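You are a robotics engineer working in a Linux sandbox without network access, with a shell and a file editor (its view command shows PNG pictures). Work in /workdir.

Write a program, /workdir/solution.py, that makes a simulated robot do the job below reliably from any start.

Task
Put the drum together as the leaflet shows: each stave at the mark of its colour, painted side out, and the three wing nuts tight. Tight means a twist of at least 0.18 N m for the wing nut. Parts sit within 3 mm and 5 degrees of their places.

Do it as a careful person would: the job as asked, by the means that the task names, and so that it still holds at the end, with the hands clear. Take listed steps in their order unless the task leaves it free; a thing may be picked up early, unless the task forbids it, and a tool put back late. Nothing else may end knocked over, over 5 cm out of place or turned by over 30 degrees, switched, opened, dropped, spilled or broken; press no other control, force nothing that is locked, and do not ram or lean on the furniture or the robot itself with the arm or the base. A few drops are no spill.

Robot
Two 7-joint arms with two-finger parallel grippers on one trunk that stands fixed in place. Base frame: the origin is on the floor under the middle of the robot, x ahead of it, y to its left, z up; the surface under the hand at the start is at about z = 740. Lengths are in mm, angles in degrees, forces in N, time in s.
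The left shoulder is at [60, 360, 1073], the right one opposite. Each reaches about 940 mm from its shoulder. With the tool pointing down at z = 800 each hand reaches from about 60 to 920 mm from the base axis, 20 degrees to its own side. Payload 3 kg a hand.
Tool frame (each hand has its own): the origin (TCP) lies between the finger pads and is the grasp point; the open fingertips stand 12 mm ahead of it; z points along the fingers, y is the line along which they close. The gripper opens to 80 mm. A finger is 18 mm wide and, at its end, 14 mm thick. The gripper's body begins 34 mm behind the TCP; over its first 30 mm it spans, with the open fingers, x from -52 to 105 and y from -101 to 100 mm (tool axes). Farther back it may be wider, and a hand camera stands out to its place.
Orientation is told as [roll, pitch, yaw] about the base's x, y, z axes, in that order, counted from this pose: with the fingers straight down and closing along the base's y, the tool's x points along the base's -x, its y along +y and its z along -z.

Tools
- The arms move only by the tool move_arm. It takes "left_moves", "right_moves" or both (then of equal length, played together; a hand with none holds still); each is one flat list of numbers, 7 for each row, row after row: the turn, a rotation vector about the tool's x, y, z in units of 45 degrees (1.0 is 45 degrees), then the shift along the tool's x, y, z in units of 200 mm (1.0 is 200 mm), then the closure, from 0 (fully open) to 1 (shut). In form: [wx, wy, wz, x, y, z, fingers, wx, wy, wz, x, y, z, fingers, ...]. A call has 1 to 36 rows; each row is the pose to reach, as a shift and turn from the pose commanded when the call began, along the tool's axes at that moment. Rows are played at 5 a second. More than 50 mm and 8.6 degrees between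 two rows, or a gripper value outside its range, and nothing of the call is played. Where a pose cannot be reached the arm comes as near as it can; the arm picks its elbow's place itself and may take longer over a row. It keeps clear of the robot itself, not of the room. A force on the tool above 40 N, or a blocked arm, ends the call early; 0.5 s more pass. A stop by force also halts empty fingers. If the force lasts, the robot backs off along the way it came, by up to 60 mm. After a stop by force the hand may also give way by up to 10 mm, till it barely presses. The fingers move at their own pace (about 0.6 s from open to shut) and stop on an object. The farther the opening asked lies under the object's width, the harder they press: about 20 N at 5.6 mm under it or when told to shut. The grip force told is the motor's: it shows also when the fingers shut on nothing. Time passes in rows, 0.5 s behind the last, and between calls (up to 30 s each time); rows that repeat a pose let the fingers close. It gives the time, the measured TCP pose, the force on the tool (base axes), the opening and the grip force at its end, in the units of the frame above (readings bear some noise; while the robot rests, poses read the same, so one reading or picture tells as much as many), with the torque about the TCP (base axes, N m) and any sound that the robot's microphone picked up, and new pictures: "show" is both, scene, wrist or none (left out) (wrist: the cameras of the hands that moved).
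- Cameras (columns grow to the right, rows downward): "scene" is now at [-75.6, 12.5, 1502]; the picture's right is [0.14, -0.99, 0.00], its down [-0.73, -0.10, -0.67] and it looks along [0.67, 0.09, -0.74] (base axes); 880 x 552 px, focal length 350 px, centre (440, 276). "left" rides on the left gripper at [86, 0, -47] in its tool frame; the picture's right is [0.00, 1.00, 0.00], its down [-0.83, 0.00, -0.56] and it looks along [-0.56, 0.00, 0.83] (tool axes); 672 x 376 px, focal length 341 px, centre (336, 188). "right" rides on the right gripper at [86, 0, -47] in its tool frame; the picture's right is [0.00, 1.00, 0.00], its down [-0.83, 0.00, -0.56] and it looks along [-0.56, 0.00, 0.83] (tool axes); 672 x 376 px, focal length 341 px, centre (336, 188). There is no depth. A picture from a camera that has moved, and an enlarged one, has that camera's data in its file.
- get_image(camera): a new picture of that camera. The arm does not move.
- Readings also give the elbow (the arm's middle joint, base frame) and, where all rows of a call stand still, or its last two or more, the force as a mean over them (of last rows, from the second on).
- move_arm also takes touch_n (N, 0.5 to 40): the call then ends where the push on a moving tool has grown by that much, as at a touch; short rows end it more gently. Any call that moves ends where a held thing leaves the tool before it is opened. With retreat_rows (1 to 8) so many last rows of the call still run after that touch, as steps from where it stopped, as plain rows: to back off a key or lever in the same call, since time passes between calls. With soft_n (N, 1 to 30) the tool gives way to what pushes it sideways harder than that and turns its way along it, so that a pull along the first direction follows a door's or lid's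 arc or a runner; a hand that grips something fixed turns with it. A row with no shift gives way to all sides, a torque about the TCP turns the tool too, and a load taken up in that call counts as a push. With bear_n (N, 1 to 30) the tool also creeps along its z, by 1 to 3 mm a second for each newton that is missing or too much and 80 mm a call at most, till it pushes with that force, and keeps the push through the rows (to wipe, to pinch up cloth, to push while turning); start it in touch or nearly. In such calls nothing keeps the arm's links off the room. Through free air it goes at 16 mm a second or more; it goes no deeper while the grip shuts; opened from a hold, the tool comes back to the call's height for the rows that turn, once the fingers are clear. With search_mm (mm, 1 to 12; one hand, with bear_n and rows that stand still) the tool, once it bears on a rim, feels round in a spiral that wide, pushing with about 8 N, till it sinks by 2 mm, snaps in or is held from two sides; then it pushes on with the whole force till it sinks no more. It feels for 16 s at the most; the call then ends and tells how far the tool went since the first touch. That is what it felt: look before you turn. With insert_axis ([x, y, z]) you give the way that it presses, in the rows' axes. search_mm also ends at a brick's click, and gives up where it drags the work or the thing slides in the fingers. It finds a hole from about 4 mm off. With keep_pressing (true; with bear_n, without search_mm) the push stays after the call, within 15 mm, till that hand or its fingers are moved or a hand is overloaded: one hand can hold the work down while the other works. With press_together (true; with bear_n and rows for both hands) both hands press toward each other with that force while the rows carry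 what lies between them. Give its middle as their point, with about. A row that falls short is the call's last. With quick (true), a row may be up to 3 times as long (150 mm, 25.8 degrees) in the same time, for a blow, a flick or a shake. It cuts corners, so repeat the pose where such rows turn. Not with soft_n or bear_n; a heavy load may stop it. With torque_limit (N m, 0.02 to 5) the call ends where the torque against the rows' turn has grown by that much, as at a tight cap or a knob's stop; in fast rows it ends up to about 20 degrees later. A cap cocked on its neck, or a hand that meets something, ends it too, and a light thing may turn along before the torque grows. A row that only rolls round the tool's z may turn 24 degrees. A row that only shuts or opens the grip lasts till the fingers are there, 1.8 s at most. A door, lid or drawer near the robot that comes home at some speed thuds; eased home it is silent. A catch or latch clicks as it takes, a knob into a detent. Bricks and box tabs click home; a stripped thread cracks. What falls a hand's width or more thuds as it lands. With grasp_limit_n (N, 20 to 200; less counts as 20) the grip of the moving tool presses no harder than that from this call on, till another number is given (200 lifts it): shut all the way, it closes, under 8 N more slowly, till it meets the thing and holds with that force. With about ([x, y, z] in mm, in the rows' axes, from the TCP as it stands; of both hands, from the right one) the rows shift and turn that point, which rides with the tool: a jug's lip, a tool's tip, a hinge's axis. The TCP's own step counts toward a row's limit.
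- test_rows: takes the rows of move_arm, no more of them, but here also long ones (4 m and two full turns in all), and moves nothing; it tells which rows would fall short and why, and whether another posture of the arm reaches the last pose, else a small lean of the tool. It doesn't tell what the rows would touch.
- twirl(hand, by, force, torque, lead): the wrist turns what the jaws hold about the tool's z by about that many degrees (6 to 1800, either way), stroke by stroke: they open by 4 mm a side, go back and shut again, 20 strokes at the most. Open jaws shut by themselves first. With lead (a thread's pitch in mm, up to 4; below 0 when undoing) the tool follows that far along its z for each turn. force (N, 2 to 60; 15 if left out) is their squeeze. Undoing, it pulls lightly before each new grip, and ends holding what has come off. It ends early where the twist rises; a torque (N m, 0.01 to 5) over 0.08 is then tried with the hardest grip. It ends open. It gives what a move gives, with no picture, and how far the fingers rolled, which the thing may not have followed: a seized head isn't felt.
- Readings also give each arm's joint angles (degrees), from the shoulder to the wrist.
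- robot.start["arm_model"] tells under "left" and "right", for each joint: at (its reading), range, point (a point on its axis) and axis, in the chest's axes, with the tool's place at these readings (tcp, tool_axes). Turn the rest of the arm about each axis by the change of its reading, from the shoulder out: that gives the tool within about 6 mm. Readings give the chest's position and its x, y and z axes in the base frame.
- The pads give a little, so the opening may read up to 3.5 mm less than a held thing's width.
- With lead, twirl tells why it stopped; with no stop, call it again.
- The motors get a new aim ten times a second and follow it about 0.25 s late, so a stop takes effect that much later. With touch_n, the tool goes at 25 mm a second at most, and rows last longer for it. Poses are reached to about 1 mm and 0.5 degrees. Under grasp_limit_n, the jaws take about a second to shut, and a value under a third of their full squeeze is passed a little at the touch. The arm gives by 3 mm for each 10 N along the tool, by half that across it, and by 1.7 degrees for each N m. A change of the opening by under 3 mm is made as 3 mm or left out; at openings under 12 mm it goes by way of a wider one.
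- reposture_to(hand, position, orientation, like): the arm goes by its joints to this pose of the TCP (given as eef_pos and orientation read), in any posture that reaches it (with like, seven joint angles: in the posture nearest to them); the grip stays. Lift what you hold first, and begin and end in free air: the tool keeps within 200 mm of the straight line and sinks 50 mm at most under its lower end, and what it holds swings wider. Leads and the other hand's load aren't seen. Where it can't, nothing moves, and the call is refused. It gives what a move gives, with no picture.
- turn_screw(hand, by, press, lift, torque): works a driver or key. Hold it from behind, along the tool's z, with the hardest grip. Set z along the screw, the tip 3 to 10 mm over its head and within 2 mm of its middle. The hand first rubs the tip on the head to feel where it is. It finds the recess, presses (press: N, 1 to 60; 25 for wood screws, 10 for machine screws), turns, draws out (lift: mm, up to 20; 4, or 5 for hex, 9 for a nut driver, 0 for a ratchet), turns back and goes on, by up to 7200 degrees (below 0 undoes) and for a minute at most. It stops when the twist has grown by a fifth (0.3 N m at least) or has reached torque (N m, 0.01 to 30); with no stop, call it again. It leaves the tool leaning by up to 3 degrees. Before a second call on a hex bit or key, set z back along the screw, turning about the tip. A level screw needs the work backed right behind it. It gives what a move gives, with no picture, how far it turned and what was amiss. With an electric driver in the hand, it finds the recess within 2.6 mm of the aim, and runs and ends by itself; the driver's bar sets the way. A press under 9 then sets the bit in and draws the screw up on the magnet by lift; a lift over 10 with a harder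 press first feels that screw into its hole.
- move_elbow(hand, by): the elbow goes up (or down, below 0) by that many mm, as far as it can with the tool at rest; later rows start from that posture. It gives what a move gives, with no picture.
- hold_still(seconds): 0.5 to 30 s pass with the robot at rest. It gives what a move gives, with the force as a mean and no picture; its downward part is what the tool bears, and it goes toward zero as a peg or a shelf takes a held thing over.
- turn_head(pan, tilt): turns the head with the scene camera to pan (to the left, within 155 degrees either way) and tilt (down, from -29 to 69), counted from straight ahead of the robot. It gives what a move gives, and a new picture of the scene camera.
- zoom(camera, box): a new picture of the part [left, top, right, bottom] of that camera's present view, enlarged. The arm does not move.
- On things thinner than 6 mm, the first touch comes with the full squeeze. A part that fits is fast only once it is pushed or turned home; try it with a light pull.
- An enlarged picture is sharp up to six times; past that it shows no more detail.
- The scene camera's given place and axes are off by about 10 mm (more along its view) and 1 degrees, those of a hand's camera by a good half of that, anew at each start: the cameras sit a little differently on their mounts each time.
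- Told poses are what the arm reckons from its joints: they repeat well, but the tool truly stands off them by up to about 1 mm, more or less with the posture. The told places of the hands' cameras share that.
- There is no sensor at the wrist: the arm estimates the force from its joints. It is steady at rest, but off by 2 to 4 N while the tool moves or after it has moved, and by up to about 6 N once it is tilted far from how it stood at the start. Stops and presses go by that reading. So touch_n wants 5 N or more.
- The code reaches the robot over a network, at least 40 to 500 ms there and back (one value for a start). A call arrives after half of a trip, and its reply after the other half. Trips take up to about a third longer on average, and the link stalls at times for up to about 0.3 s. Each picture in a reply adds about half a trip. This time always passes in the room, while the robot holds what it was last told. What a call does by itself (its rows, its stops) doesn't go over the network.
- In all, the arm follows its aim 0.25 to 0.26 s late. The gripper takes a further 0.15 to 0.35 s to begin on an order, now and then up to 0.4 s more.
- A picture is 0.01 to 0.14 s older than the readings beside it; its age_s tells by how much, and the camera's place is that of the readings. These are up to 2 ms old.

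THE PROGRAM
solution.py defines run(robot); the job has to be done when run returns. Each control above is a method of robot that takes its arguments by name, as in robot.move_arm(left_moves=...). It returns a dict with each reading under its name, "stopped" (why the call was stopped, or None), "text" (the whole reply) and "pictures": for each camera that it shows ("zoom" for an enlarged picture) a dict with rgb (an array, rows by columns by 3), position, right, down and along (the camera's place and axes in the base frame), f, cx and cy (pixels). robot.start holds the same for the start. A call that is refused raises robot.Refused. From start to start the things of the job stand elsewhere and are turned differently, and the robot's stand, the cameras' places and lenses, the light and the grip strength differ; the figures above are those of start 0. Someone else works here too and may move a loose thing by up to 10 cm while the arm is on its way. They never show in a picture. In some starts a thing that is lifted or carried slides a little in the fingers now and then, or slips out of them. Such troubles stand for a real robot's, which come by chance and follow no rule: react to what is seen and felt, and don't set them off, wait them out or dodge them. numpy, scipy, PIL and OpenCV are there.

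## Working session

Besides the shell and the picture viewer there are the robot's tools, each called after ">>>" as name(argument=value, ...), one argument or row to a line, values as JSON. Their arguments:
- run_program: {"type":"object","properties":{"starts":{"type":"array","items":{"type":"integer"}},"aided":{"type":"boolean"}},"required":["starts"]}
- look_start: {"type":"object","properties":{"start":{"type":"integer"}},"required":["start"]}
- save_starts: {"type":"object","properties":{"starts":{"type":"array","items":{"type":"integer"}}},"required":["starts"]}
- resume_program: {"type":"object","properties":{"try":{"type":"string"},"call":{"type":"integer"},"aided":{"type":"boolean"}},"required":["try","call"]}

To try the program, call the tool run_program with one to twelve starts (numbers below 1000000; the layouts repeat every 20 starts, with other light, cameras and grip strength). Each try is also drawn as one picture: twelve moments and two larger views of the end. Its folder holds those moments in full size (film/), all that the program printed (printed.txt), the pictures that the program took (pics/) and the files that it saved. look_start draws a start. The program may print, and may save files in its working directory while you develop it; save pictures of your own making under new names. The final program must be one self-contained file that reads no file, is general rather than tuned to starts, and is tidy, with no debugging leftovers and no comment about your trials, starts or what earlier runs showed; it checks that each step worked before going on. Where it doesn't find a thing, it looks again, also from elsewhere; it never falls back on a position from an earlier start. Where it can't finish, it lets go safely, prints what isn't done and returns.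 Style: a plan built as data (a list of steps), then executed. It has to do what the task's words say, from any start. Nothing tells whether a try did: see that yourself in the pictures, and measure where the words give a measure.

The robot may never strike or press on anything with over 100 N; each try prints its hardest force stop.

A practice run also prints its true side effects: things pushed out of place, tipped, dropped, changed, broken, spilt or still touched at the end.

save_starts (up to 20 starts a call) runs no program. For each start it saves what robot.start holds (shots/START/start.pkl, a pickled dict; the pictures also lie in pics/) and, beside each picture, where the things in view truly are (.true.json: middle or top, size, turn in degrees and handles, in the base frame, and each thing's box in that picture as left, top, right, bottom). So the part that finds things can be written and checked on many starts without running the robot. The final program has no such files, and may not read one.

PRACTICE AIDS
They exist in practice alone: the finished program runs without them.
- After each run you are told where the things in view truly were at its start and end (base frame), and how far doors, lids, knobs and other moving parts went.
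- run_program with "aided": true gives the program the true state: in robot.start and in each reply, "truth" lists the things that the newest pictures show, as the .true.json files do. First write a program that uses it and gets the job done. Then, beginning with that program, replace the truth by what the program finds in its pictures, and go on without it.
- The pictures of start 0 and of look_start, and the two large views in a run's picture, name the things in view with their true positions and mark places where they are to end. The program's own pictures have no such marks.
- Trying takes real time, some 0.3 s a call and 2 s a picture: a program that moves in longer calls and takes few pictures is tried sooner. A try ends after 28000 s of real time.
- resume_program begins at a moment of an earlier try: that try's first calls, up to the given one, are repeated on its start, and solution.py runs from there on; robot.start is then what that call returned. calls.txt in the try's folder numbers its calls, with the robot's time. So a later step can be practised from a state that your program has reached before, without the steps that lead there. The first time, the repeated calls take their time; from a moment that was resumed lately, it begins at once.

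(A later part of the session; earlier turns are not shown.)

```bash
cd /workdir && cat hooks.py | head -120; wc -l runs/054_start141/log.txt; grep -n "survey call 326" runs/054_start141/log.txt
```

```text
# ======== development hooks
import pickle as _pk, zlib as _z, time as _t, traceback as _tb, base64 as _b64, io as _io
np.set_printoptions(precision=2,suppress=True,linewidth=200)
_LOG=open('log.txt','w') if not globals().get('OFFLINE') else __import__('sys').stdout
np.set_printoptions(legacy='1.25')
def say(*a): print(*a,file=_LOG,flush=True)
def _six(T): return np.r_[at(T),turn_of(T)]
def _strip(o):
    if isinstance(o,dict): return {k:(('crc',_z.crc32(np.ascontiguousarray(v).tobytes())) if k=='rgb' else _strip(v)) for k,v in o.items()}
    return o
class _Rec:
    def __init__(s,robot): s.robot=robot; s.start=robot.start; s.Refused=robot.Refused; s.n=FIRST; s.f=open('calls.pkl','wb'); _pk.dump(dict(_strip(robot.start),first=FIRST),s.f)
    def __getattr__(s,name):
        def call(**k):
            s.n+=1
            try: r=getattr(s.robot,name)(**k)
            except s.robot.Refused as e:
                _pk.dump((name,k,str(e)),s.f); s.f.flush(); say('#',s.n,name,'REFUSED',e); raise
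            _pk.dump((name,k,_strip(r)),s.f); s.f.flush()
            if name=='move_arm':
                h='left' if 'left_moves' in k else 'right'
                ex=[x for x in r['text'].split('\n') if not any(q in x for q in('clock','_eef_pos','_orientation','_contact_f','_moment','_gripper_','_joint an','_elbow','chest ','head pan','joints allow','stops so far','_mean force'))]
                say('  #',s.n,h[0],len(k[h+'_moves'])//7,{a:b for a,b in k.items() if 'moves' not in a} or '','t',r['clock'],r[h+'_eef_pos'],r[h+'_orientation'],'F',r[h+'_contact_force'],'M',r[h+'_moment'],'w',r[h+'_gripper_width'],r[h+'_gripper_force'],ex or '')
            return r
        return call
_SHAPES={k:v for k,v in globals().items() if isinstance(v,Shape)}
_CLS={k:v for k,v in globals().items() if isinstance(v,type)}
class _P(_pk.Pickler):
    def persistent_id(s,o):
        if isinstance(o,Shape):
            for k,v in _SHAPES.items():
                if v is o: return 'S'+k
        if isinstance(o,type) and _CLS.get(o.__name__) is o and o.__name__ not in('cKDTree','Rotation'): return 'C'+o.__name__
        if hasattr(o,'Refused') and not isinstance(o,type): return 'R'
def _dump(w):
    w.bench.crowd=(None,None,None); w.rig.wide=dict(w.rig.wide); rgb=w.rig.wide['rgb']; w.rig.wide['rgb']=np.shape(rgb)
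    rd=w.rig.reading; w.rig.reading={k:v for k,v in rd.items() if k not in('pictures','truth')}
    f=_io.BytesIO(); _P(f).dump(w); w.rig.wide['rgb']=rgb; return _z.compress(f.getvalue())
def _undump(data,robot):
    class U(_pk.Unpickler):
        def persistent_load(s,k): return robot if k=='R' else (_SHAPES if k[0]=='S' else _CLS)[k[1:]]
    w=U(_io.BytesIO(_z.decompress(data))).load(); w.rig.wide['rgb']=np.zeros(w.rig.wide['rgb'],np.uint8); return w
def _wrap(cls,name,after=None,before=None):
    f=getattr(cls,name)
    def g(s,*a,**k):
        pre=before(s,*a,**k) if before else None; t=_t.process_time()
        r=f(s,*a,**k)
        if after: say(' ',name,*after(s,r,pre,*a,**k),'(%.1fs)'%(_t.process_time()-t))
        return r
    setattr(cls,name,g)
def _before_do(s,step):
    i=s.plan.index(step); n=getattr(s.rig.robot,'n',0); say('== step',i,step.name,'call',n,'t',s.rig.reading['clock'])
    if not globals().get('OFFLINE'): open('state_%02d_%04d.bin'%(i,n),'wb').write(_dump(s))
    if i>=STOP: raise SystemExit
_wrap(Worker,'do',before=_before_do)
def _before_survey(s):
    n=getattr(s.rig.robot,'n',0); say('== survey call',n,'t',s.rig.reading['clock'])
    if not globals().get('OFFLINE'): s.surveying=True; open('state_99_%04d.bin'%n,'wb').write(_dump(s)); s.surveying=False
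_wrap(Worker,'survey',lambda s,r,p:(''.join('+' if x.done else '-' for x in s.plan),[b.name for b in s.bench.missing()]),_before_survey)
_wrap(Router,'first_move',lambda s,r,p,*a:(r.part.name,_six(r.part.pose).round(),round(r.cost,2),r.hand,'grasp',_six(r.grasp.tool@spin(Y,180)).round(),'seat' if r.seats else ('stage',_six(r.goal).round().tolist()),'PASS' if r.second else ''))
_wrap(Bench,'calibrate',lambda s,r,p,h,v:(h,_six(s.rig.mounts[h].pose),'base',_six(s.base.pose),[round(support([x],s.base,[]),2) for x in v],[round(support([x],x.fingers[HANDS.index(h)],[]),2) for x in v]))
_wrap(Bench,'take_stock',lambda s,r,p,*a:(_six(s.rig.mounts['scene'].pose),s.marks,[(b.name,at(b.pose).round().tolist()) for b in s.bodies if b.kind!='stave']))
_wrap(Bench,'find_missing',lambda s,r,p,*a:([(b.name,_six(b.pose).round().tolist() if b.known else None) for b in p],),lambda s,*a:[b for b in s.parts if not b.known])
_wrap(Bench,'track_base',lambda s,r,p,sc,cl=None:(_six(s.base.pose),'sup',[round(support([v],s.base,s.bodies),2) for v in(sc,cl) if v],'scene off',_six(inv(pose(middle_of(s.base)))@sc.pose@inv(sc.told@s.rig.mounts['scene'].pose)@pose(middle_of(s.base)))))
_wrap(Bench,'track_held',lambda s,r,p,v,part:(round(r,2),[round(support([x],part,s.bodies),2) for x in v],'moved',_six(part.pose@inv(p))),lambda s,v,part:part.pose)
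_wrap(Bench,'spot',lambda s,r,p,v,part,*a:(part.name,round(r[0],2),'at',at(r[1]),'moved',at(r[1])-at(p),turn_of(r[1]@inv(p))),lambda s,v,part,*a:part.pose)
_wrap(Worker,'pull_tight',lambda s,r,p,h,nut,*a:(h,r,_six(nut.pose),'idle',np.median(s.idle[h]).round(2)))
_wrap(Bench,'track_drag',lambda s,r,p,*a:(round(r,2),_six(s.base.pose)))
_wrap(Bench,'track_rack',lambda s,r,p,v:(_six(s.rack.pose),_six(p)),lambda s,v:s.rack.pose)
_wrap(Bench,'review',lambda s,r,p,v,parts:([b.name for b in parts if not b.known],))
_wrap(Bench,'sightings',lambda s,r,p,v,part,fl,area:(part.kind,len(v),'area',np.mean(area,0).round(),[(round(q,2),middle_of(part,f).round().tolist()) for q,f in r[:4]]))
_wrap(Worker,'drag',lambda s,r,p,m:(_six(m.part.pose),))
_wrap(Bench,'identify',lambda s,r,p,v,kind,f:(kind,_six(f),'z',f[:3,2],'y',f[:3,1]))
_T=Trouble.__init__
def _ti(s,*a): _T(s,*a); say('!! TROUBLE',*a)
Trouble.__init__=_ti
_run=run
if globals().get('DROPS'):
    _play=Rig.play; _rng=None; _left={}; _count=[0]
    def _play2(s,hand,path,opening=None,**o):
        global _rng
        if _rng is None: _rng=np.random.default_rng(int(s.reading['clock']*977+s.robot.start['left_eef_pos'][0]*31+DROPS))
        part=s.held[hand]
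        if part and part.kind in DROPKIND and len(path)>2 and opening is None:
            if part not in _left: _left[part]=int(_rng.integers(8,DROPMAX)) if _rng.random()<DROPP else 1e9
            if _left[part]<len(path):
                k=int(_left[part]); _count.append(part); _left[part]=int(_rng.integers(8,DROPMAX)) if _count.count(part)<TIMES else 1e9; aim=s.tool(hand); o.pop('touch_n',0)
                rows=[float(v) for i,f in enumerate(path[:k+2][:36]) for v in (*turn_of(inv(aim)@f)/45,*at(inv(aim)@f)/200,1.0 if i<min(k,34) else 1-(s.grip[hand]+8)/80)]
                s.ask('move_arm',**{hand+'_moves':rows}); s.closure[hand]=rows[-1]; s.release(hand).known=False
                say('INJECT',at(s.tool(hand))); raise Dropped('injected drop')
            _left[part]-=len(path)
        return _play(s,hand,path,opening,**o)
    Rig.play=_play2
if globals().get('FAIL1'):
    _ex=Worker.explore; _n1=[0]
    def _ex2(s):
        _ex(s); _n1[0]+=1
        if _n1[0]==1: raise Trouble('forced second look')
    Worker.explore=_ex2
def _replan(w):
    w.__dict__.setdefault('idle',dict(left=[],right=[]))
    w.bench.__dict__.setdefault('ghosts',[]); w.__dict__.setdefault('origin',None); w.planner.__dict__.setdefault('tried',[]); w.bench.__dict__.setdefault('at_drum',w.rig.mounts['scene'])
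    w.plan+=make_plan(w.bench.marks)[len(w.plan):]; w.router=Router(w.planner)
    for a,b in zip(w.plan,make_plan(w.bench.marks)): a.__dict__={**b.__dict__,**{k:v for k,v in a.__dict__.items() if k in('part','done')}}
    for p in w.bench.parts: p.__dict__.setdefault('covered',p.placed and p.kind!=[s.kind for s in w.plan if s.done][-1])
    for a in w.plan:
        if a.done and a.kind=='buffer': a.part.pose=w.bench.base.pose@a.seat
def run(robot):
    rec=_Rec(robot)
    try:
        if STATE:
            w=_undump(_b64.b64decode(STATE),rec); w.rig.reading=robot.start; w.router=Router(w.planner); _replan(w); exec(PATCH,dict(globals(),w=w)); w.bench.__dict__.setdefault('ghosts',[]); w.__dict__.setdefault('origin',None); getattr(w,'surveying',False) and w.survey(); w.carry_out(); w.clear_hands(); print([s.name for s in w.plan if not s.done])
        else: _run(rec)
    except SystemExit: pass
    except Exception: say(_tb.format_exc()); print(_tb.format_exc()[-120:])
    say('cpu',_t.process_time())
1367 runs/054_start141/log.txt
368:== survey call 326 t 700.3
```

```bash
cd /workdir && sed -n 368,420p runs/054_start141/log.txt | grep -v "^  #" | cut -c1-230; ls runs/054_start141/ | head -50
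```

```text
== survey call 326 t 700.3
  track_base [584.37  54.75 739.38  -0.     0.    -0.34] sup [0.63] scene off [-0.  0. -0. -0.  0. -0.] (0.2s)
  track_rack [681.61 303.73 739.48  -0.59  -0.21  87.66] [681.61 303.73 739.48  -0.59  -0.21  87.66] (0.6s)
  spot hoop 0.77 at [470.52 323.25 739.85] moved [-0.11 -0.09  0.07] [-0.06  0.   -0.02] (0.1s)
  spot head 0.59 at [ 674.29 -150.22  739.66] moved [ 0.05  0.05 -0.04] [ 0.04 -0.01  0.  ] (0.2s)
  spot buffer 0.86 at [ 400.81 -305.75  739.42] moved [-0.05  0.02  0.04] [ 0.    0.01 -0.  ] (0.1s)
  spot buffer 0.86 at [ 482.07 -291.03  739.32] moved [-0.03  0.01 -0.01] [-0.03  0.02  0.  ] (0.1s)
  spot buffer 0.85 at [ 522.83 -333.4   739.29] moved [-0.01 -0.02 -0.02] [-0.01  0.02  0.  ] (0.1s)
  spot nut 0.62 at [ 719.74 -285.68  747.91] moved [-0.08  0.1  -0.04] [ 0.09 -0.2  -0.23] (0.1s)
  spot nut 0.57 at [ 671.59 -302.25  739.26] moved [ 0.03  0.09 -0.01] [ 0.31 -0.16 -0.19] (0.1s)
  spot nut 0.57 at [ 599.96 -273.08  747.93] moved [0.05 0.21 0.17] [ 0.36 -0.83  0.67] (0.1s)
  spot blue stave 0.48 at [536.02  96.58 885.82] moved [0.43 0.39 0.04] [ 0.27 -0.06  3.57] (0.1s)
  spot red stave 0.49 at [616.27  -2.8  885.78] moved [ 0.24 -1.94  0.01] [0.01 0.1  0.03] (0.1s)
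  spot white stave 0.56 at [573.85 118.77 885.81] moved [0.22 0.92 0.03] [ 0.26 -0.65 -0.38] (0.1s)
  spot red stave 0.49 at [512.7   54.03 885.8 ] moved [-7.67 -1.11  0.02] [0.12 0.9  7.65] (0.1s)
  spot white stave 0.58 at [531.06  13.69 885.76] moved [-4.03 -0.22 -0.01] [-0.19 -0.92 -0.06] (0.1s)
  spot blue stave 0.36 at [566.71  -6.87 885.75] moved [-6.17  1.34 -0.03] [-0.14 -0.25 -6.29] (0.1s)
  spot blue stave 0.35 at [574.64  -8.17 885.7 ] moved [ 1.76  0.03 -0.08] [ 0.02  0.19 -3.3 ] (0.3s)
  spot white stave 0.26 at [640.21  30.69 885.76] moved [-4.17 -1.82 -0.01] [ 0.43 -0.41  3.83] (0.1s)
  spot white stave 0.24 at [648.83  31.78 886.09] moved [ 4.46 -0.72  0.32] [ 1.04 -0.08  1.61] (0.2s)
  spot blue stave 0.45 at [645.03  76.33 885.81] moved [0.39 0.05 0.03] [ 0.13  0.08 -0.18] (0.1s)
  spot blue stave 0.41 at [644.45  76.64 885.98] moved [-0.19  0.36  0.2 ] [ 0.01 -0.07  0.48] (0.2s)
  spot red stave 0.64 at [616.38 110.89 885.87] moved [-0.32  0.9   0.09] [0.34 0.18 0.15] (0.1s)
  review ['ring', 'white stave'] (2.3s)
  sightings ring 3 area [584.  55.] [(0.6, [563.0, 25.0, 909.0]), (0.59, [563.0, 26.0, 909.0]), (0.59, [563.0, 26.0, 909.0]), (0.22, [564.0, 27.0, 912.0])] (14.7s)
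  identify ring [560.91  21.24 900.6  -24.92  15.7    6.92] z [0.24 0.43 0.87] y [-0.17  0.9  -0.4 ] (0.0s)
  sightings stave 3 area [584.  55.] [(0.28, [742.0, -145.0, 781.0]), (0.2, [519.0, 60.0, 832.0]), (0.17, [678.0, 278.0, 780.0]), (0.15, [689.0, 297.0, 775.0])] (13.4s)
  find_missing [('ring', [561.0, 21.0, 901.0, -25.0, 16.0, 7.0]), ('white stave', None)] (28.1s)
  sightings stave 6 area [ 742. -145.] [(0.2, [519.0, 60.0, 832.0]), (0.13, [738.0, -139.0, 786.0]), (0.13, [738.0, -139.0, 786.0]), (0.13, [738.0, -139.0, 786.0])] (18.4s)
  spot ring 0.66 at [560.91  20.71 900.7 ] moved [-0.   -0.54  0.1 ] [ 0.21  0.11 -0.  ] (0.4s)
  spot hoop 0.77 at [470.52 323.25 739.85] moved [-0.11 -0.09  0.07] [-0.06  0.   -0.02] (0.1s)
  spot head 0.59 at [ 674.29 -150.22  739.66] moved [ 0.05  0.05 -0.04] [ 0.04 -0.01  0.  ] (0.2s)
  spot buffer 0.86 at [ 400.81 -305.75  739.42] moved [-0.05  0.02  0.04] [ 0.    0.01 -0.  ] (0.1s)
  spot buffer 0.86 at [ 482.07 -291.03  739.32] moved [-0.03  0.01 -0.01] [-0.03  0.02  0.  ] (0.1s)
  spot buffer 0.85 at [ 522.83 -333.4   739.29] moved [-0.01 -0.02 -0.02] [-0.01  0.02  0.  ] (0.1s)
  spot nut 0.62 at [ 719.74 -285.68  747.91] moved [-0.08  0.1  -0.04] [ 0.09 -0.2  -0.23] (0.1s)
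  spot nut 0.57 at [ 671.59 -302.25  739.26] moved [ 0.03  0.09 -0.01] [ 0.31 -0.16 -0.19] (0.1s)
  spot nut 0.57 at [ 599.96 -273.08  747.93] moved [0.05 0.21 0.17] [ 0.36 -0.83  0.67] (0.1s)
  spot blue stave 0.56 at [536.26  96.67 885.79] moved [0.67 0.48 0.02] [0.24 0.06 3.8 ] (0.1s)
  spot red stave 0.78 at [617.77  -1.99 885.73] moved [ 1.73 -1.13 -0.05] [ 0.64 -0.82  1.02] (0.1s)
  spot white stave 0.56 at [573.85 118.77 885.81] moved [0.22 0.92 0.03] [ 0.26 -0.65 -0.38] (0.1s)
calls.pkl
calls.txt
film
film.png
log.txt
pics
printed.txt
solution.py
state_00_0049.bin
state_01_0069.bin
state_01_0454.bin
state_01_0696.bin
state_01_0800.bin
state_01_0892.bin
state_02_0090.bin
state_03_0112.bin
state_04_0171.bin
state_05_0193.bin
state_06_0225.bin
state_07_0248.bin
state_08_0284.bin
state_09_0303.bin
state_09_0319.bin
state_99_0310.bin
state_99_0326.bin
state_99_0481.bin
state_99_0578.bin
state_99_0696.bin
state_99_0800.bin
```

```bash
cd /workdir && for s in 137 138 144; do echo == $s; n=$(grep -n "INJECT" runs/054_start$s/log.txt | head -1 | cut -d: -f1); sed -n "$n,\$p" runs/054_start$s/log.txt | grep -E "INJECT|survey|review|TROUBLE|identify|track_base" | head -22 | cut -c1-200; done
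```

```text
== 137
INJECT [638.3  87.1 934.7]
!! TROUBLE injected drop
== survey call 340 t 609.0
  track_base [579.63  54.42 739.84   0.     0.    -0.32] sup [0.65] scene off [-0.  0.  0. -0.  0. -0.] (0.3s)
  review ['ring'] (3.0s)
  review ['ring'] (3.6s)
  review ['ring'] (3.5s)
  review ['ring'] (3.0s)
  review ['ring'] (1.9s)
  review ['ring'] (1.8s)
  review ['ring'] (1.8s)
  survey ---++++++----------- ['ring'] (134.7s)
!! TROUBLE the red stave is not where it was
== survey call 408 t 873.7
  track_base [579.59  54.42 739.84   0.     0.    -0.32] sup [0.65] scene off [-0.  0.  0. -0.  0. -0.] (0.2s)
  review ['ring', 'red stave', 'red stave', 'red stave'] (1.8s)
  review ['ring', 'red stave', 'red stave', 'red stave'] (1.8s)
  review ['ring', 'red stave', 'red stave', 'red stave'] (1.8s)
  review ['ring', 'red stave', 'red stave', 'red stave'] (1.6s)
  review ['ring', 'red stave', 'red stave', 'red stave'] (1.7s)
  review ['ring', 'red stave', 'red stave', 'red stave'] (1.6s)
  review ['ring', 'red stave', 'red stave', 'red stave'] (1.8s)
== 138
INJECT [570.9  72.6 934.4]
!! TROUBLE injected drop
== survey call 306 t 532.4
  track_base [630.34 105.43 739.31   0.     0.     0.06] sup [0.66] scene off [-0. -0. -0.  0.  0.  0.] (0.2s)
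  review ['ring'] (2.3s)
  identify ring [630.49 104.48 878.59   0.14  -0.09 -11.24] z [-0. -0.  1.] y [0.19 0.98 0.  ] (0.0s)
  survey ----+--+++---------- [] (29.3s)
!! TROUBLE the red stave cannot be taken where it is
== survey call 327 t 581.5
  track_base [630.34 105.42 739.31   0.     0.     0.06] sup [0.67] scene off [-0. -0. -0.  0.  0.  0.] (0.3s)
  review ['red stave', 'white stave', 'red stave', 'white stave', 'blue stave', 'red stave'] (1.0s)
  identify stave [750.93 459.19 746.75 -26.1  110.63 110.  ] z [0.04 1.   0.  ] y [-0.48  0.01  0.88] (0.0s)
  identify stave [ 689.07   83.82  892.31    1.23   -0.99 -110.57] z [-0.02  0.    1.  ] y [ 0.94 -0.35  0.02] (0.1s)
  review ['red stave', 'white stave', 'red stave', 'blue stave'] (0.9s)
  identify stave [663.35 161.91 760.18  47.8  172.91   1.3 ] z [ 0.01  0.01 -1.  ] y [0.51 0.86 0.02] (0.0s)
  review ['white stave', 'red stave', 'blue stave'] (1.0s)
  review ['white stave', 'red stave', 'blue stave', 'red stave'] (1.4s)
  review ['white stave', 'red stave', 'blue stave', 'red stave'] (1.1s)
  review ['white stave', 'red stave', 'blue stave', 'red stave'] (1.0s)
  review ['white stave', 'red stave', 'blue stave', 'red stave'] (1.0s)
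  survey ----+--+++---------- ['white stave', 'red stave', 'blue stave', 'red stave'] (243.3s)
!! TROUBLE the red stave cannot be taken where it is
== 144
INJECT [510.8  89.7 964.4]
!! TROUBLE injected drop
== survey call 265 t 524.1
  track_base [577.42  94.54 739.72  -0.     0.    94.31] sup [0.65] scene off [ 0.  0.  0.  0. -0.  0.] (0.1s)
  review ['ring'] (2.3s)
  identify ring [575.11  83.45 883.35   4.14  -0.65   0.84] z [-0.01 -0.07  1.  ] y [-0.02  1.    0.07] (0.0s)
  survey +-++-+++------------ [] (17.6s)
INJECT [436.9 -95.7 785.8]
!! TROUBLE injected drop
== survey call 282 t 584.5
  track_base [577.47  94.5  739.72  -0.     0.    94.31] sup [0.67] scene off [ 0.  0.  0.  0. -0. -0.] (0.2s)
  review ['ring', 'red stave', 'white stave', 'blue stave'] (1.3s)
  identify stave [ 621.88   48.37  886.21   -0.72   -0.14 -135.32] z [0.01 0.01 1.  ] y [ 0.7  -0.71 -0.  ] (0.1s)
  identify ring [502.76 -95.89 740.79   0.15  -0.08   6.36] z [-0. -0.  1.] y [-0.11  0.99  0.  ] (0.0s)
  review ['red stave', 'blue stave'] (1.9s)
  review ['red stave', 'blue stave'] (1.4s)
  review ['red stave', 'blue stave'] (1.2s)
  review ['red stave', 'blue stave'] (1.2s)
  review ['red stave', 'blue stave'] (1.3s)
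  review ['red stave', 'blue stave'] (1.2s)
  survey +-++++++------------ ['red stave', 'blue stave'] (300.7s)
!! TROUBLE the red stave is not to be found
```

```bash
cd /workdir && cat src/c_vision.py
```

```text
# ---------------------------------------------------------------- vision

ROUND, WALLED, SMALL = ("ring", "head", "buffer"), ("ring", "head", "hoop"), ("buffer", "nut")


class Body:
    """A thing with a shape. Its pose is in the base frame, or in the tool's frame while a hand holds it."""

    def __init__(self, kind, shape, frame, hand=None):
        self.kind, self.shape, self.pose, self.hand = kind, shape, frame, hand
        self.colour, self.known, self.placed, self.covered = None, True, False, False

    @property
    def name(self):
        return f"{self.colour} {self.kind}" if self.colour else self.kind


class Mount:
    """How a camera truly sits, from where it is told to be and in its own axes."""

    def __init__(self, frame=np.eye(4)):
        self.pose = frame


class View:
    """A picture, with the poses of the tools, and the fingers and arms as they stood at its time."""

    def __init__(self, picture, mount, tools=None, fingers=(), arms=()):
        self.rgb = np.asarray(picture["rgb"])
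        self.f, self.centre = float(picture["f"]), np.array([picture["cx"], picture["cy"]], float)
        u, _, v = np.linalg.svd(np.column_stack([picture[k] for k in ("right", "down", "along")]))
        self.told, self.mount, self.tools = pose(picture["position"], u @ v), mount, tools or {}
        self.fingers, self.arms = list(fingers), list(arms)
        self.size = np.array(self.rgb.shape[1::-1])
        self.image = cv2.GaussianBlur(np.sqrt(self.rgb.astype(np.float32) + 8) * 20, (0, 0), 0.6)
        self.fields, self.explained = {}, None

    @property
    def pose(self):
        return self.told @ self.mount.pose

    def carrier(self, body):
        return self.tools[body.hand] if body.hand else np.eye(4)

    def pixels(self, local):
        return self.centre + self.f * local[..., :2] / np.maximum(local[..., 2:], 1)

    def project(self, points):
        return self.pixels(apply(inv(self.pose), points))

    def inside(self, pixels, margin=3):
        return ((pixels > margin) & (pixels < self.size - margin)).all(-1)

    def rays(self, pixels):
        flat = (np.asarray(pixels, float) - self.centre) / self.f
        return np.concatenate([flat, np.ones_like(flat[..., :1])], -1) @ self.pose[:3, :3].T

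    def on_level(self, pixels, height):
        rays = self.rays(pixels)
        return at(self.pose) + rays * (height - self.pose[2, 3]) / np.minimum(rays[..., 2:], -1e-3)

    def scale(self, point):
        """Pixels to the mm at that point."""
        return self.f / max(apply(inv(self.pose), point)[2], 30)

    def read(self, image, pixels):
        spots = (np.clip(pixels, -9, 9000) - 0.5).astype(np.float32)
        return cv2.remap(image, spots[..., 0], spots[..., 1], cv2.INTER_LINEAR, borderMode=cv2.BORDER_REPLICATE)

    def edge_map(self):
        """The picture's edges, with their direction as a doubled angle, so that clutter cancels."""
        slopes = [cv2.Sobel(cv2.GaussianBlur(self.image, (0, 0), 0.9), cv2.CV_16S, *order, scale=2) for order in ((1, 0), (0, 1))]
        xx, yy, xy = (np.einsum("ijk,ijk->ij", slopes[a], slopes[b], dtype=np.float32) / 768 for a, b in ((0, 0), (1, 1), (0, 1)))
        power = np.sqrt(xx + yy) + 1e-6
        floor = max(2.5 * float(np.median(power[::3, ::3])), 1.2)
        weight = (cv2.Canny(*slopes, 16 * floor, 24 * floor, L2gradient=True) > 0) * np.minimum(1, power / (2 * floor)) / power ** 2
        edges = np.dstack([(xx - yy) * weight, 2 * xy * weight])
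        if self.explained is not None:
            edges[(edges * self.explained).sum(2) > 60 * np.hypot(edges[..., 0], edges[..., 1])] = 0
        return edges

    def field(self, blur):
        """Nearness to the edges."""
        blur = round(1.3 ** round(np.log(max(blur, 1)) / np.log(1.3)), 2)
        if blur not in self.fields:
            edges = self.fields[0] if self.fields else self.edge_map()
            field = cv2.GaussianBlur(edges, (0, 0), blur) * np.float32(2.5 * blur)
            field /= np.maximum(1, np.hypot(field[..., :1], field[..., 1:]))
            self.fields = {**dict(list(self.fields.items())[-2:]), 0: edges, blur: field}
        return self.fields[blur]

    def agreement(self, points, blur):
        """How well each row of points, which lie along a straight line, runs along the picture's edges."""
        pixels = self.project(points)
        near = self.read(self.field(blur * self.scale(points[len(points) // 2, 0])), pixels)
        return ((near * doubled(pixels[:, -1:] - pixels[:, :1])).sum(2) * self.inside(pixels)).mean(1)

    def discount(self, bodies, others, width=1.2):
        """From now on, leaves out the picture's edges that lie within that width of these bodies' edges."""
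        self.fields, self.explained = {}, np.zeros(self.rgb.shape[:2] + (2,), np.int8)
        for body in bodies:
            edges, frame = self.showing(body, others), self.carrier(body) @ body.pose
            ends = [self.project(apply(frame, edges[:, 0] + by * edges[:, 1])) for by in (-3, 3)]
            thickness = max(round(2 * width * self.scale(apply(frame, body.shape.cloud.mean(0)))), 2)
            for first, last, way in zip(*(np.int32(16 * end - 8).tolist() for end in ends), doubled(ends[1] - ends[0])):
                cv2.line(self.explained, first, last, (100 * way).tolist(), thickness, shift=4)

    def hidden(self, points, bodies, own=None):
        """Which points lie behind the solids of these bodies or behind the robot."""
        eye, out = at(self.pose), np.zeros(len(points), bool)
        for body in list(bodies) + self.fingers + self.arms:
            if not body.shape.solids or not body.known or not len(points):
                continue
            back = inv(self.carrier(body) @ body.pose)
            planes = np.concatenate(body.shape.solids)
            first = np.cumsum([0] + [len(s) for s in body.shape.solids[:-1]])
            source = apply(back, eye)
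            rays = apply(back, points) - source
            middle = body.shape.cloud.mean(0)
            size = np.linalg.norm(body.shape.cloud - middle, axis=1).max() + 3
            near = np.linalg.norm(np.cross(unit(rays), middle - source), axis=1) < size
            if near.any():
                room = -planes[:, 3] - planes[:, :3] @ source - (0.3 if body is own else 0)
                slope = rays[near] @ planes[:, :3].T
                reach = room / np.where(abs(slope) < 1e-9, 1e-9, slope)
                enter = np.maximum.reduceat(np.where(slope <= -1e-9, reach, 0), first, 1)
                leave = np.minimum.reduceat(np.where(slope > -1e-9, reach, 0.997), first, 1)
                out[near] |= (np.maximum(enter, 0) < np.minimum(leave, 0.997)).any(1)
        return out

    def showing(self, body, others):
        """The body's edge samples that this view should show."""
        frame = self.carrier(body) @ body.pose
        edges = body.shape.edges
        keep = facing(edges, body.shape.smooth, apply(inv(frame), at(self.pose)))
        local = apply(inv(self.pose) @ frame, edges[:, 0])
        edges = edges[keep & self.inside(self.pixels(local)) & (local[:, 2] > 20)]
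        blockers = [b for b in others if b is not body] + [body]
        return edges[~self.hidden(apply(frame, edges[:, 0]), blockers, body)]

    def colour(self, points, others=()):
        """The middling colour at those of the points that are in sight, or None."""
        pixels = self.project(points)
        pixels = pixels[self.inside(pixels) & ~self.hidden(points, others)]
        return np.median(self.read(self.rgb, pixels[None])[0], 0) if len(pixels) > 2 else None


def doubled(along):
    """The doubled angle of the normal to a way in the picture, as a unit vector."""
    u, v = np.moveaxis(unit(along), -1, 0)
    return np.stack([v * v - u * u, -2 * u * v], -1)


def facing(edges, smooth, eyes):
    """Which edge samples can show from each eye, all in the shape's own frame."""
    first, second = (eyes @ edges[:, k].T > (edges[:, 0] * edges[:, k]).sum(1) for k in (2, 3))
    return np.where(smooth, first != second, first | second)


def tint(rgb):
    """Log ratios of red and of blue to green."""
    logs = np.log(np.asarray(rgb, np.float32) + 4)
    return logs[..., [0, 2]] - logs[..., 1:2]


PAINTS = {"red": (1.15, -0.2), "blue": (-0.35, 0.58), "white": (0.0, -0.06), "wood": (0.22, -0.42)}


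def paint_map(rgb):
    """For each colour, the number of the paint that it is most like."""
    return np.linalg.norm(tint(rgb)[..., None, :] - np.array(list(PAINTS.values()), np.float32), axis=-1).argmin(-1)


def paint_of(rgb):
    return None if rgb is None else list(PAINTS)[paint_map(rgb)]


def scores(view, body, frames, blur, edges=None, most=160):
    """For each pose of the body, how well its edges lie on the picture's, from -1 to 1.

    Without edges, those are taken that face the camera in each pose.
    """
    world = view.carrier(body) @ frames
    free = edges is None
    if free:
        edges = body.shape.edges[~body.shape.smooth]
    edges = edges[np.random.default_rng(0).permutation(len(edges))[:most]].astype(np.float32)
    out = np.zeros(len(frames))
    if len(edges) < 6 or not len(frames):
        return out
    field = view.field(blur * view.scale(apply(world[len(world) // 2], edges[:, 0].mean(0))))
    for start in range(0, len(frames), 2000):
        local = (inv(view.pose) @ world[start:start + 2000]).astype(np.float32)
        points = local[:, :3, :3] @ edges[:, 0].T + local[:, :3, 3:]
        ways = local[:, :3, :3] @ edges[:, 1].T
        du, dv = (ways[:, k] * points[:, 2] - points[:, k] * ways[:, 2] for k in (0, 1))
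        pixels = view.pixels(points.transpose(0, 2, 1))
        seen = facing(edges, False, at(inv(local))) if free else np.ones(du.shape, bool)
        use = seen & view.inside(pixels) & (points[:, 2] > 20)
        near = view.read(field, pixels)
        agree = (near[..., 0] * (dv * dv - du * du) - near[..., 1] * 2 * du * dv) / (du * du + dv * dv + 1e-6)
        out[start:start + 2000] = (agree * use).sum(1) / np.maximum(use.sum(1), 0.5 * seen.sum(1) + 1)
    return out


def peaks(frames, values, count, apart, points):
    """The best poses, leaving out those that carry the points to within apart of a better one."""
    spots = frames[:, :3, :3] @ np.transpose(points) + frames[:, :3, 3:]
    values, out = values.copy(), []
    while len(out) < count and values.max(initial=0) > 0:
        best = int(values.argmax())
        out.append(frames[best])
        values[np.linalg.norm(spots - spots[best], axis=1).max(1) < apart] = 0
    return out


def support(views, body, others):
    """How much of what should show of the body does show, up to 1; 0 where too little is in sight."""
    total = count = 0
    for view in views:
        edges = view.showing(body, others)
        total += len(edges) * scores(view, body, body.pose[None], 0.45, edges, 600)[0]
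        count += len(edges)
    return total / max(count, 30)


def edge_candidates(view, body, edges, reach):
    """For each sample: its pixel, its normal, and the offsets and weights of the picture's edges along that."""
    frame = inv(view.pose) @ view.carrier(body) @ body.pose
    local = apply(frame, edges[:, 0])
    pixels = view.pixels(local)
    along = unit(view.pixels(local + 0.05 * edges[:, 1] @ frame[:3, :3].T) - pixels)
    across = along[:, ::-1] * [1, -1]
    reach = np.clip(reach * view.f / local[:, 2], 2, 30)
    steps = span(reach.max() + 3, 0.5)
    spots = pixels[:, None] + steps[:, None] * across[:, None]
    profile = sum(view.read(view.image, spots + k * along[:, None]) for k in (-2, -1, 0, 1, 2)) / 5
    slope = np.linalg.norm(ndimage.gaussian_filter1d(profile, 1.4, axis=1, order=1, mode="nearest"), axis=2)
    before, here, after = slope[:, :-2], slope[:, 1:-1], slope[:, 2:]
    strength = here * ((here > before) & (here >= after) & (abs(steps[1:-1]) <= reach[:, None]))
    offset = steps[1:-1] + 0.25 * (before - after) / np.minimum(before - 2 * here + after, -1e-6)
    best = np.argsort(-strength, 1)[:, :4]
    strength, offset = np.take_along_axis(strength, best, 1), np.take_along_axis(offset, best, 1)
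    if view.explained is not None:
        spots = np.clip(pixels[:, None] + np.clip(offset, -99, 99)[..., None] * across[:, None], 0, view.size - 1).astype(int)
        strength *= (view.explained[spots[..., 1], spots[..., 0]] * doubled(along)[:, None]).sum(2) < 60
    return pixels, across, offset, strength ** 2 / (strength ** 2 + 3.0 ** 2), reach


def fit(views, bodies, free, others=(), reaches=(3, 1.5, 0.8)):
    """Moves bodies and cameras till the bodies' edges lie on the pictures' edges.

    free maps each body or mount that may move to (pivot, spread): a frame in which it shifts and
    turns, and how far it is likely to along and about those axes. With no bodies, the fingers are fitted.
    """
    things = list(free)
    first = [t.pose for t in things]
    spread = np.maximum(np.concatenate([free[t][1] for t in things]), 1e-4)
    state, others = np.zeros(len(spread)), list(dict.fromkeys(list(others) + list(bodies)))
    for reach in reaches:
        found = []
        for view in views:
            for body in bodies or view.fingers:
                edges = view.showing(body, others)
                if len(edges):
                    found.append((view, body, edges[:, 0], *edge_candidates(view, body, edges, reach)))
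        for narrow in 0.5, 0.4, 0.3, 0.25:
            normal, pull = np.diag(spread ** -2.0), -state / spread ** 2
            for view, body, points, pixels, across, offset, weight, width in found:
                world = apply(view.carrier(body) @ body.pose, points)
                local = apply(inv(view.pose), world)
                miss = offset - ((view.pixels(local) - pixels) * across).sum(1)[:, None]
                sigma = np.maximum(narrow * width, 0.6)
                share = weight * np.exp(-0.5 * (miss / sigma[:, None]) ** 2)
                share /= share.sum(1, keepdims=True) + 0.15
                slope = np.column_stack([across, -(across * local[:, :2]).sum(1) / local[:, 2]]) * view.f / local[:, 2:]
                slope = slope @ view.pose[:3, :3].T
                rows = np.zeros((len(points), len(state)))
                for thing, carrier, sign in (body, view.carrier(body), 1), (view.mount, view.told, -1):
                    if thing in free:
                        k = 6 * things.index(thing)
                        pivot = carrier @ free[thing][0]
                        lever = np.cross(world - apply(pivot, state[k:k + 3]), slope) * np.pi / 180
                        rows[:, k:k + 6] = sign * np.hstack([slope @ pivot[:3, :3], lever @ pivot[:3, :3]])
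                trust = 1 / (1.5 + 0.1 * sigma ** 2)
                normal += rows.T @ (rows * (share.sum(1) * trust)[:, None])
                pull += rows.T @ ((share * miss).sum(1) * trust)
            state += np.linalg.solve(normal, pull)
            for k, thing in enumerate(things):
                thing.pose = varied(first[k], free[thing][0], state[6 * k:6 * k + 6])


def resting(shape, axes, floor):
    """The pose over the origin in which the shape, turned like this, touches the floor."""
    middle = axes @ shape.cloud.mean(0)
    return pose([-middle[0], -middle[1], floor - (shape.cloud @ axes[2]).min()], axes)


def spread_out(rests, places, yaws):
    """Each of the poses in rests, turned about the upright by each yaw and moved to each place."""
    turned = (spin(Z, np.asarray(yaws, float))[:, None] @ np.reshape(rests, (1, -1, 4, 4))).reshape(-1, 4, 4)
    return (pose(np.column_stack([places[:, :2], np.zeros(len(places))]))[:, None] @ turned).reshape(-1, 4, 4)


def middle_of(body, frame=None):
    return apply(body.pose if frame is None else frame, body.shape.cloud.mean(0))


def landmarks(body):
    """Points that tell the body's poses apart, but for turns that leave it the same."""
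    middle, size = body.shape.cloud.mean(0), np.ptp(body.shape.cloud, axis=0)
    ways = np.diag(size) / 2
    return middle + (ways[2:] * size[0] / size[2] if body.kind in ROUND else ways) * np.array([[[1]], [[-1]]])


def displacement(body, frame):
    """How far the body is from that pose, at the worst of its landmarks."""
    return float(np.linalg.norm(apply(body.pose, landmarks(body)) - apply(frame, landmarks(body)), axis=-1).max())


def sharpen(views, body, spread, others, reaches=(3, 1.5, 0.8)):
    """Fits one body about its middle and tells how well it then shows."""
    fit(views, [body], {body: (pose(middle_of(body)), spread)}, others, reaches)
    return support(views, body, others)


def hunt(views, body, frames, step, turns, spread, others, count=4, nearby=False):
    """Tries the poses, which lie a step apart, refines the best and returns (support, pose), best first.

    With nearby, the poses are so near the body's present one that the same edges show.
    """
    corners = body.shape.cloud.mean(0) + np.diag(np.ptp(body.shape.cloud, axis=0)) / 2
    corners = corners if len(turns) > 1 else corners[2:]
    around = grid(span(step, step / 3), span(step, step / 3), 0, 0, 0, turns)
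    edges = [view.showing(body, others) if nearby else None for view in views]
    found, before = [], body.pose
    coarse = sum(scores(v, body, frames, 0.55 * step, e) for v, e in zip(views, edges))
    for frame in peaks(frames, coarse, count, 2.5 * step, corners):
        near = varied(frame, pose(middle_of(body, frame)), around)
        body.pose = near[sum(scores(v, body, near, step / 4, e, 300) for v, e in zip(views, edges)).argmax()]
        found.append((sharpen(views, body, spread, others, (step / 2, step / 4, 0.8)), body.pose))
    body.pose = before
    return sorted(found, key=lambda f: -f[0])
```

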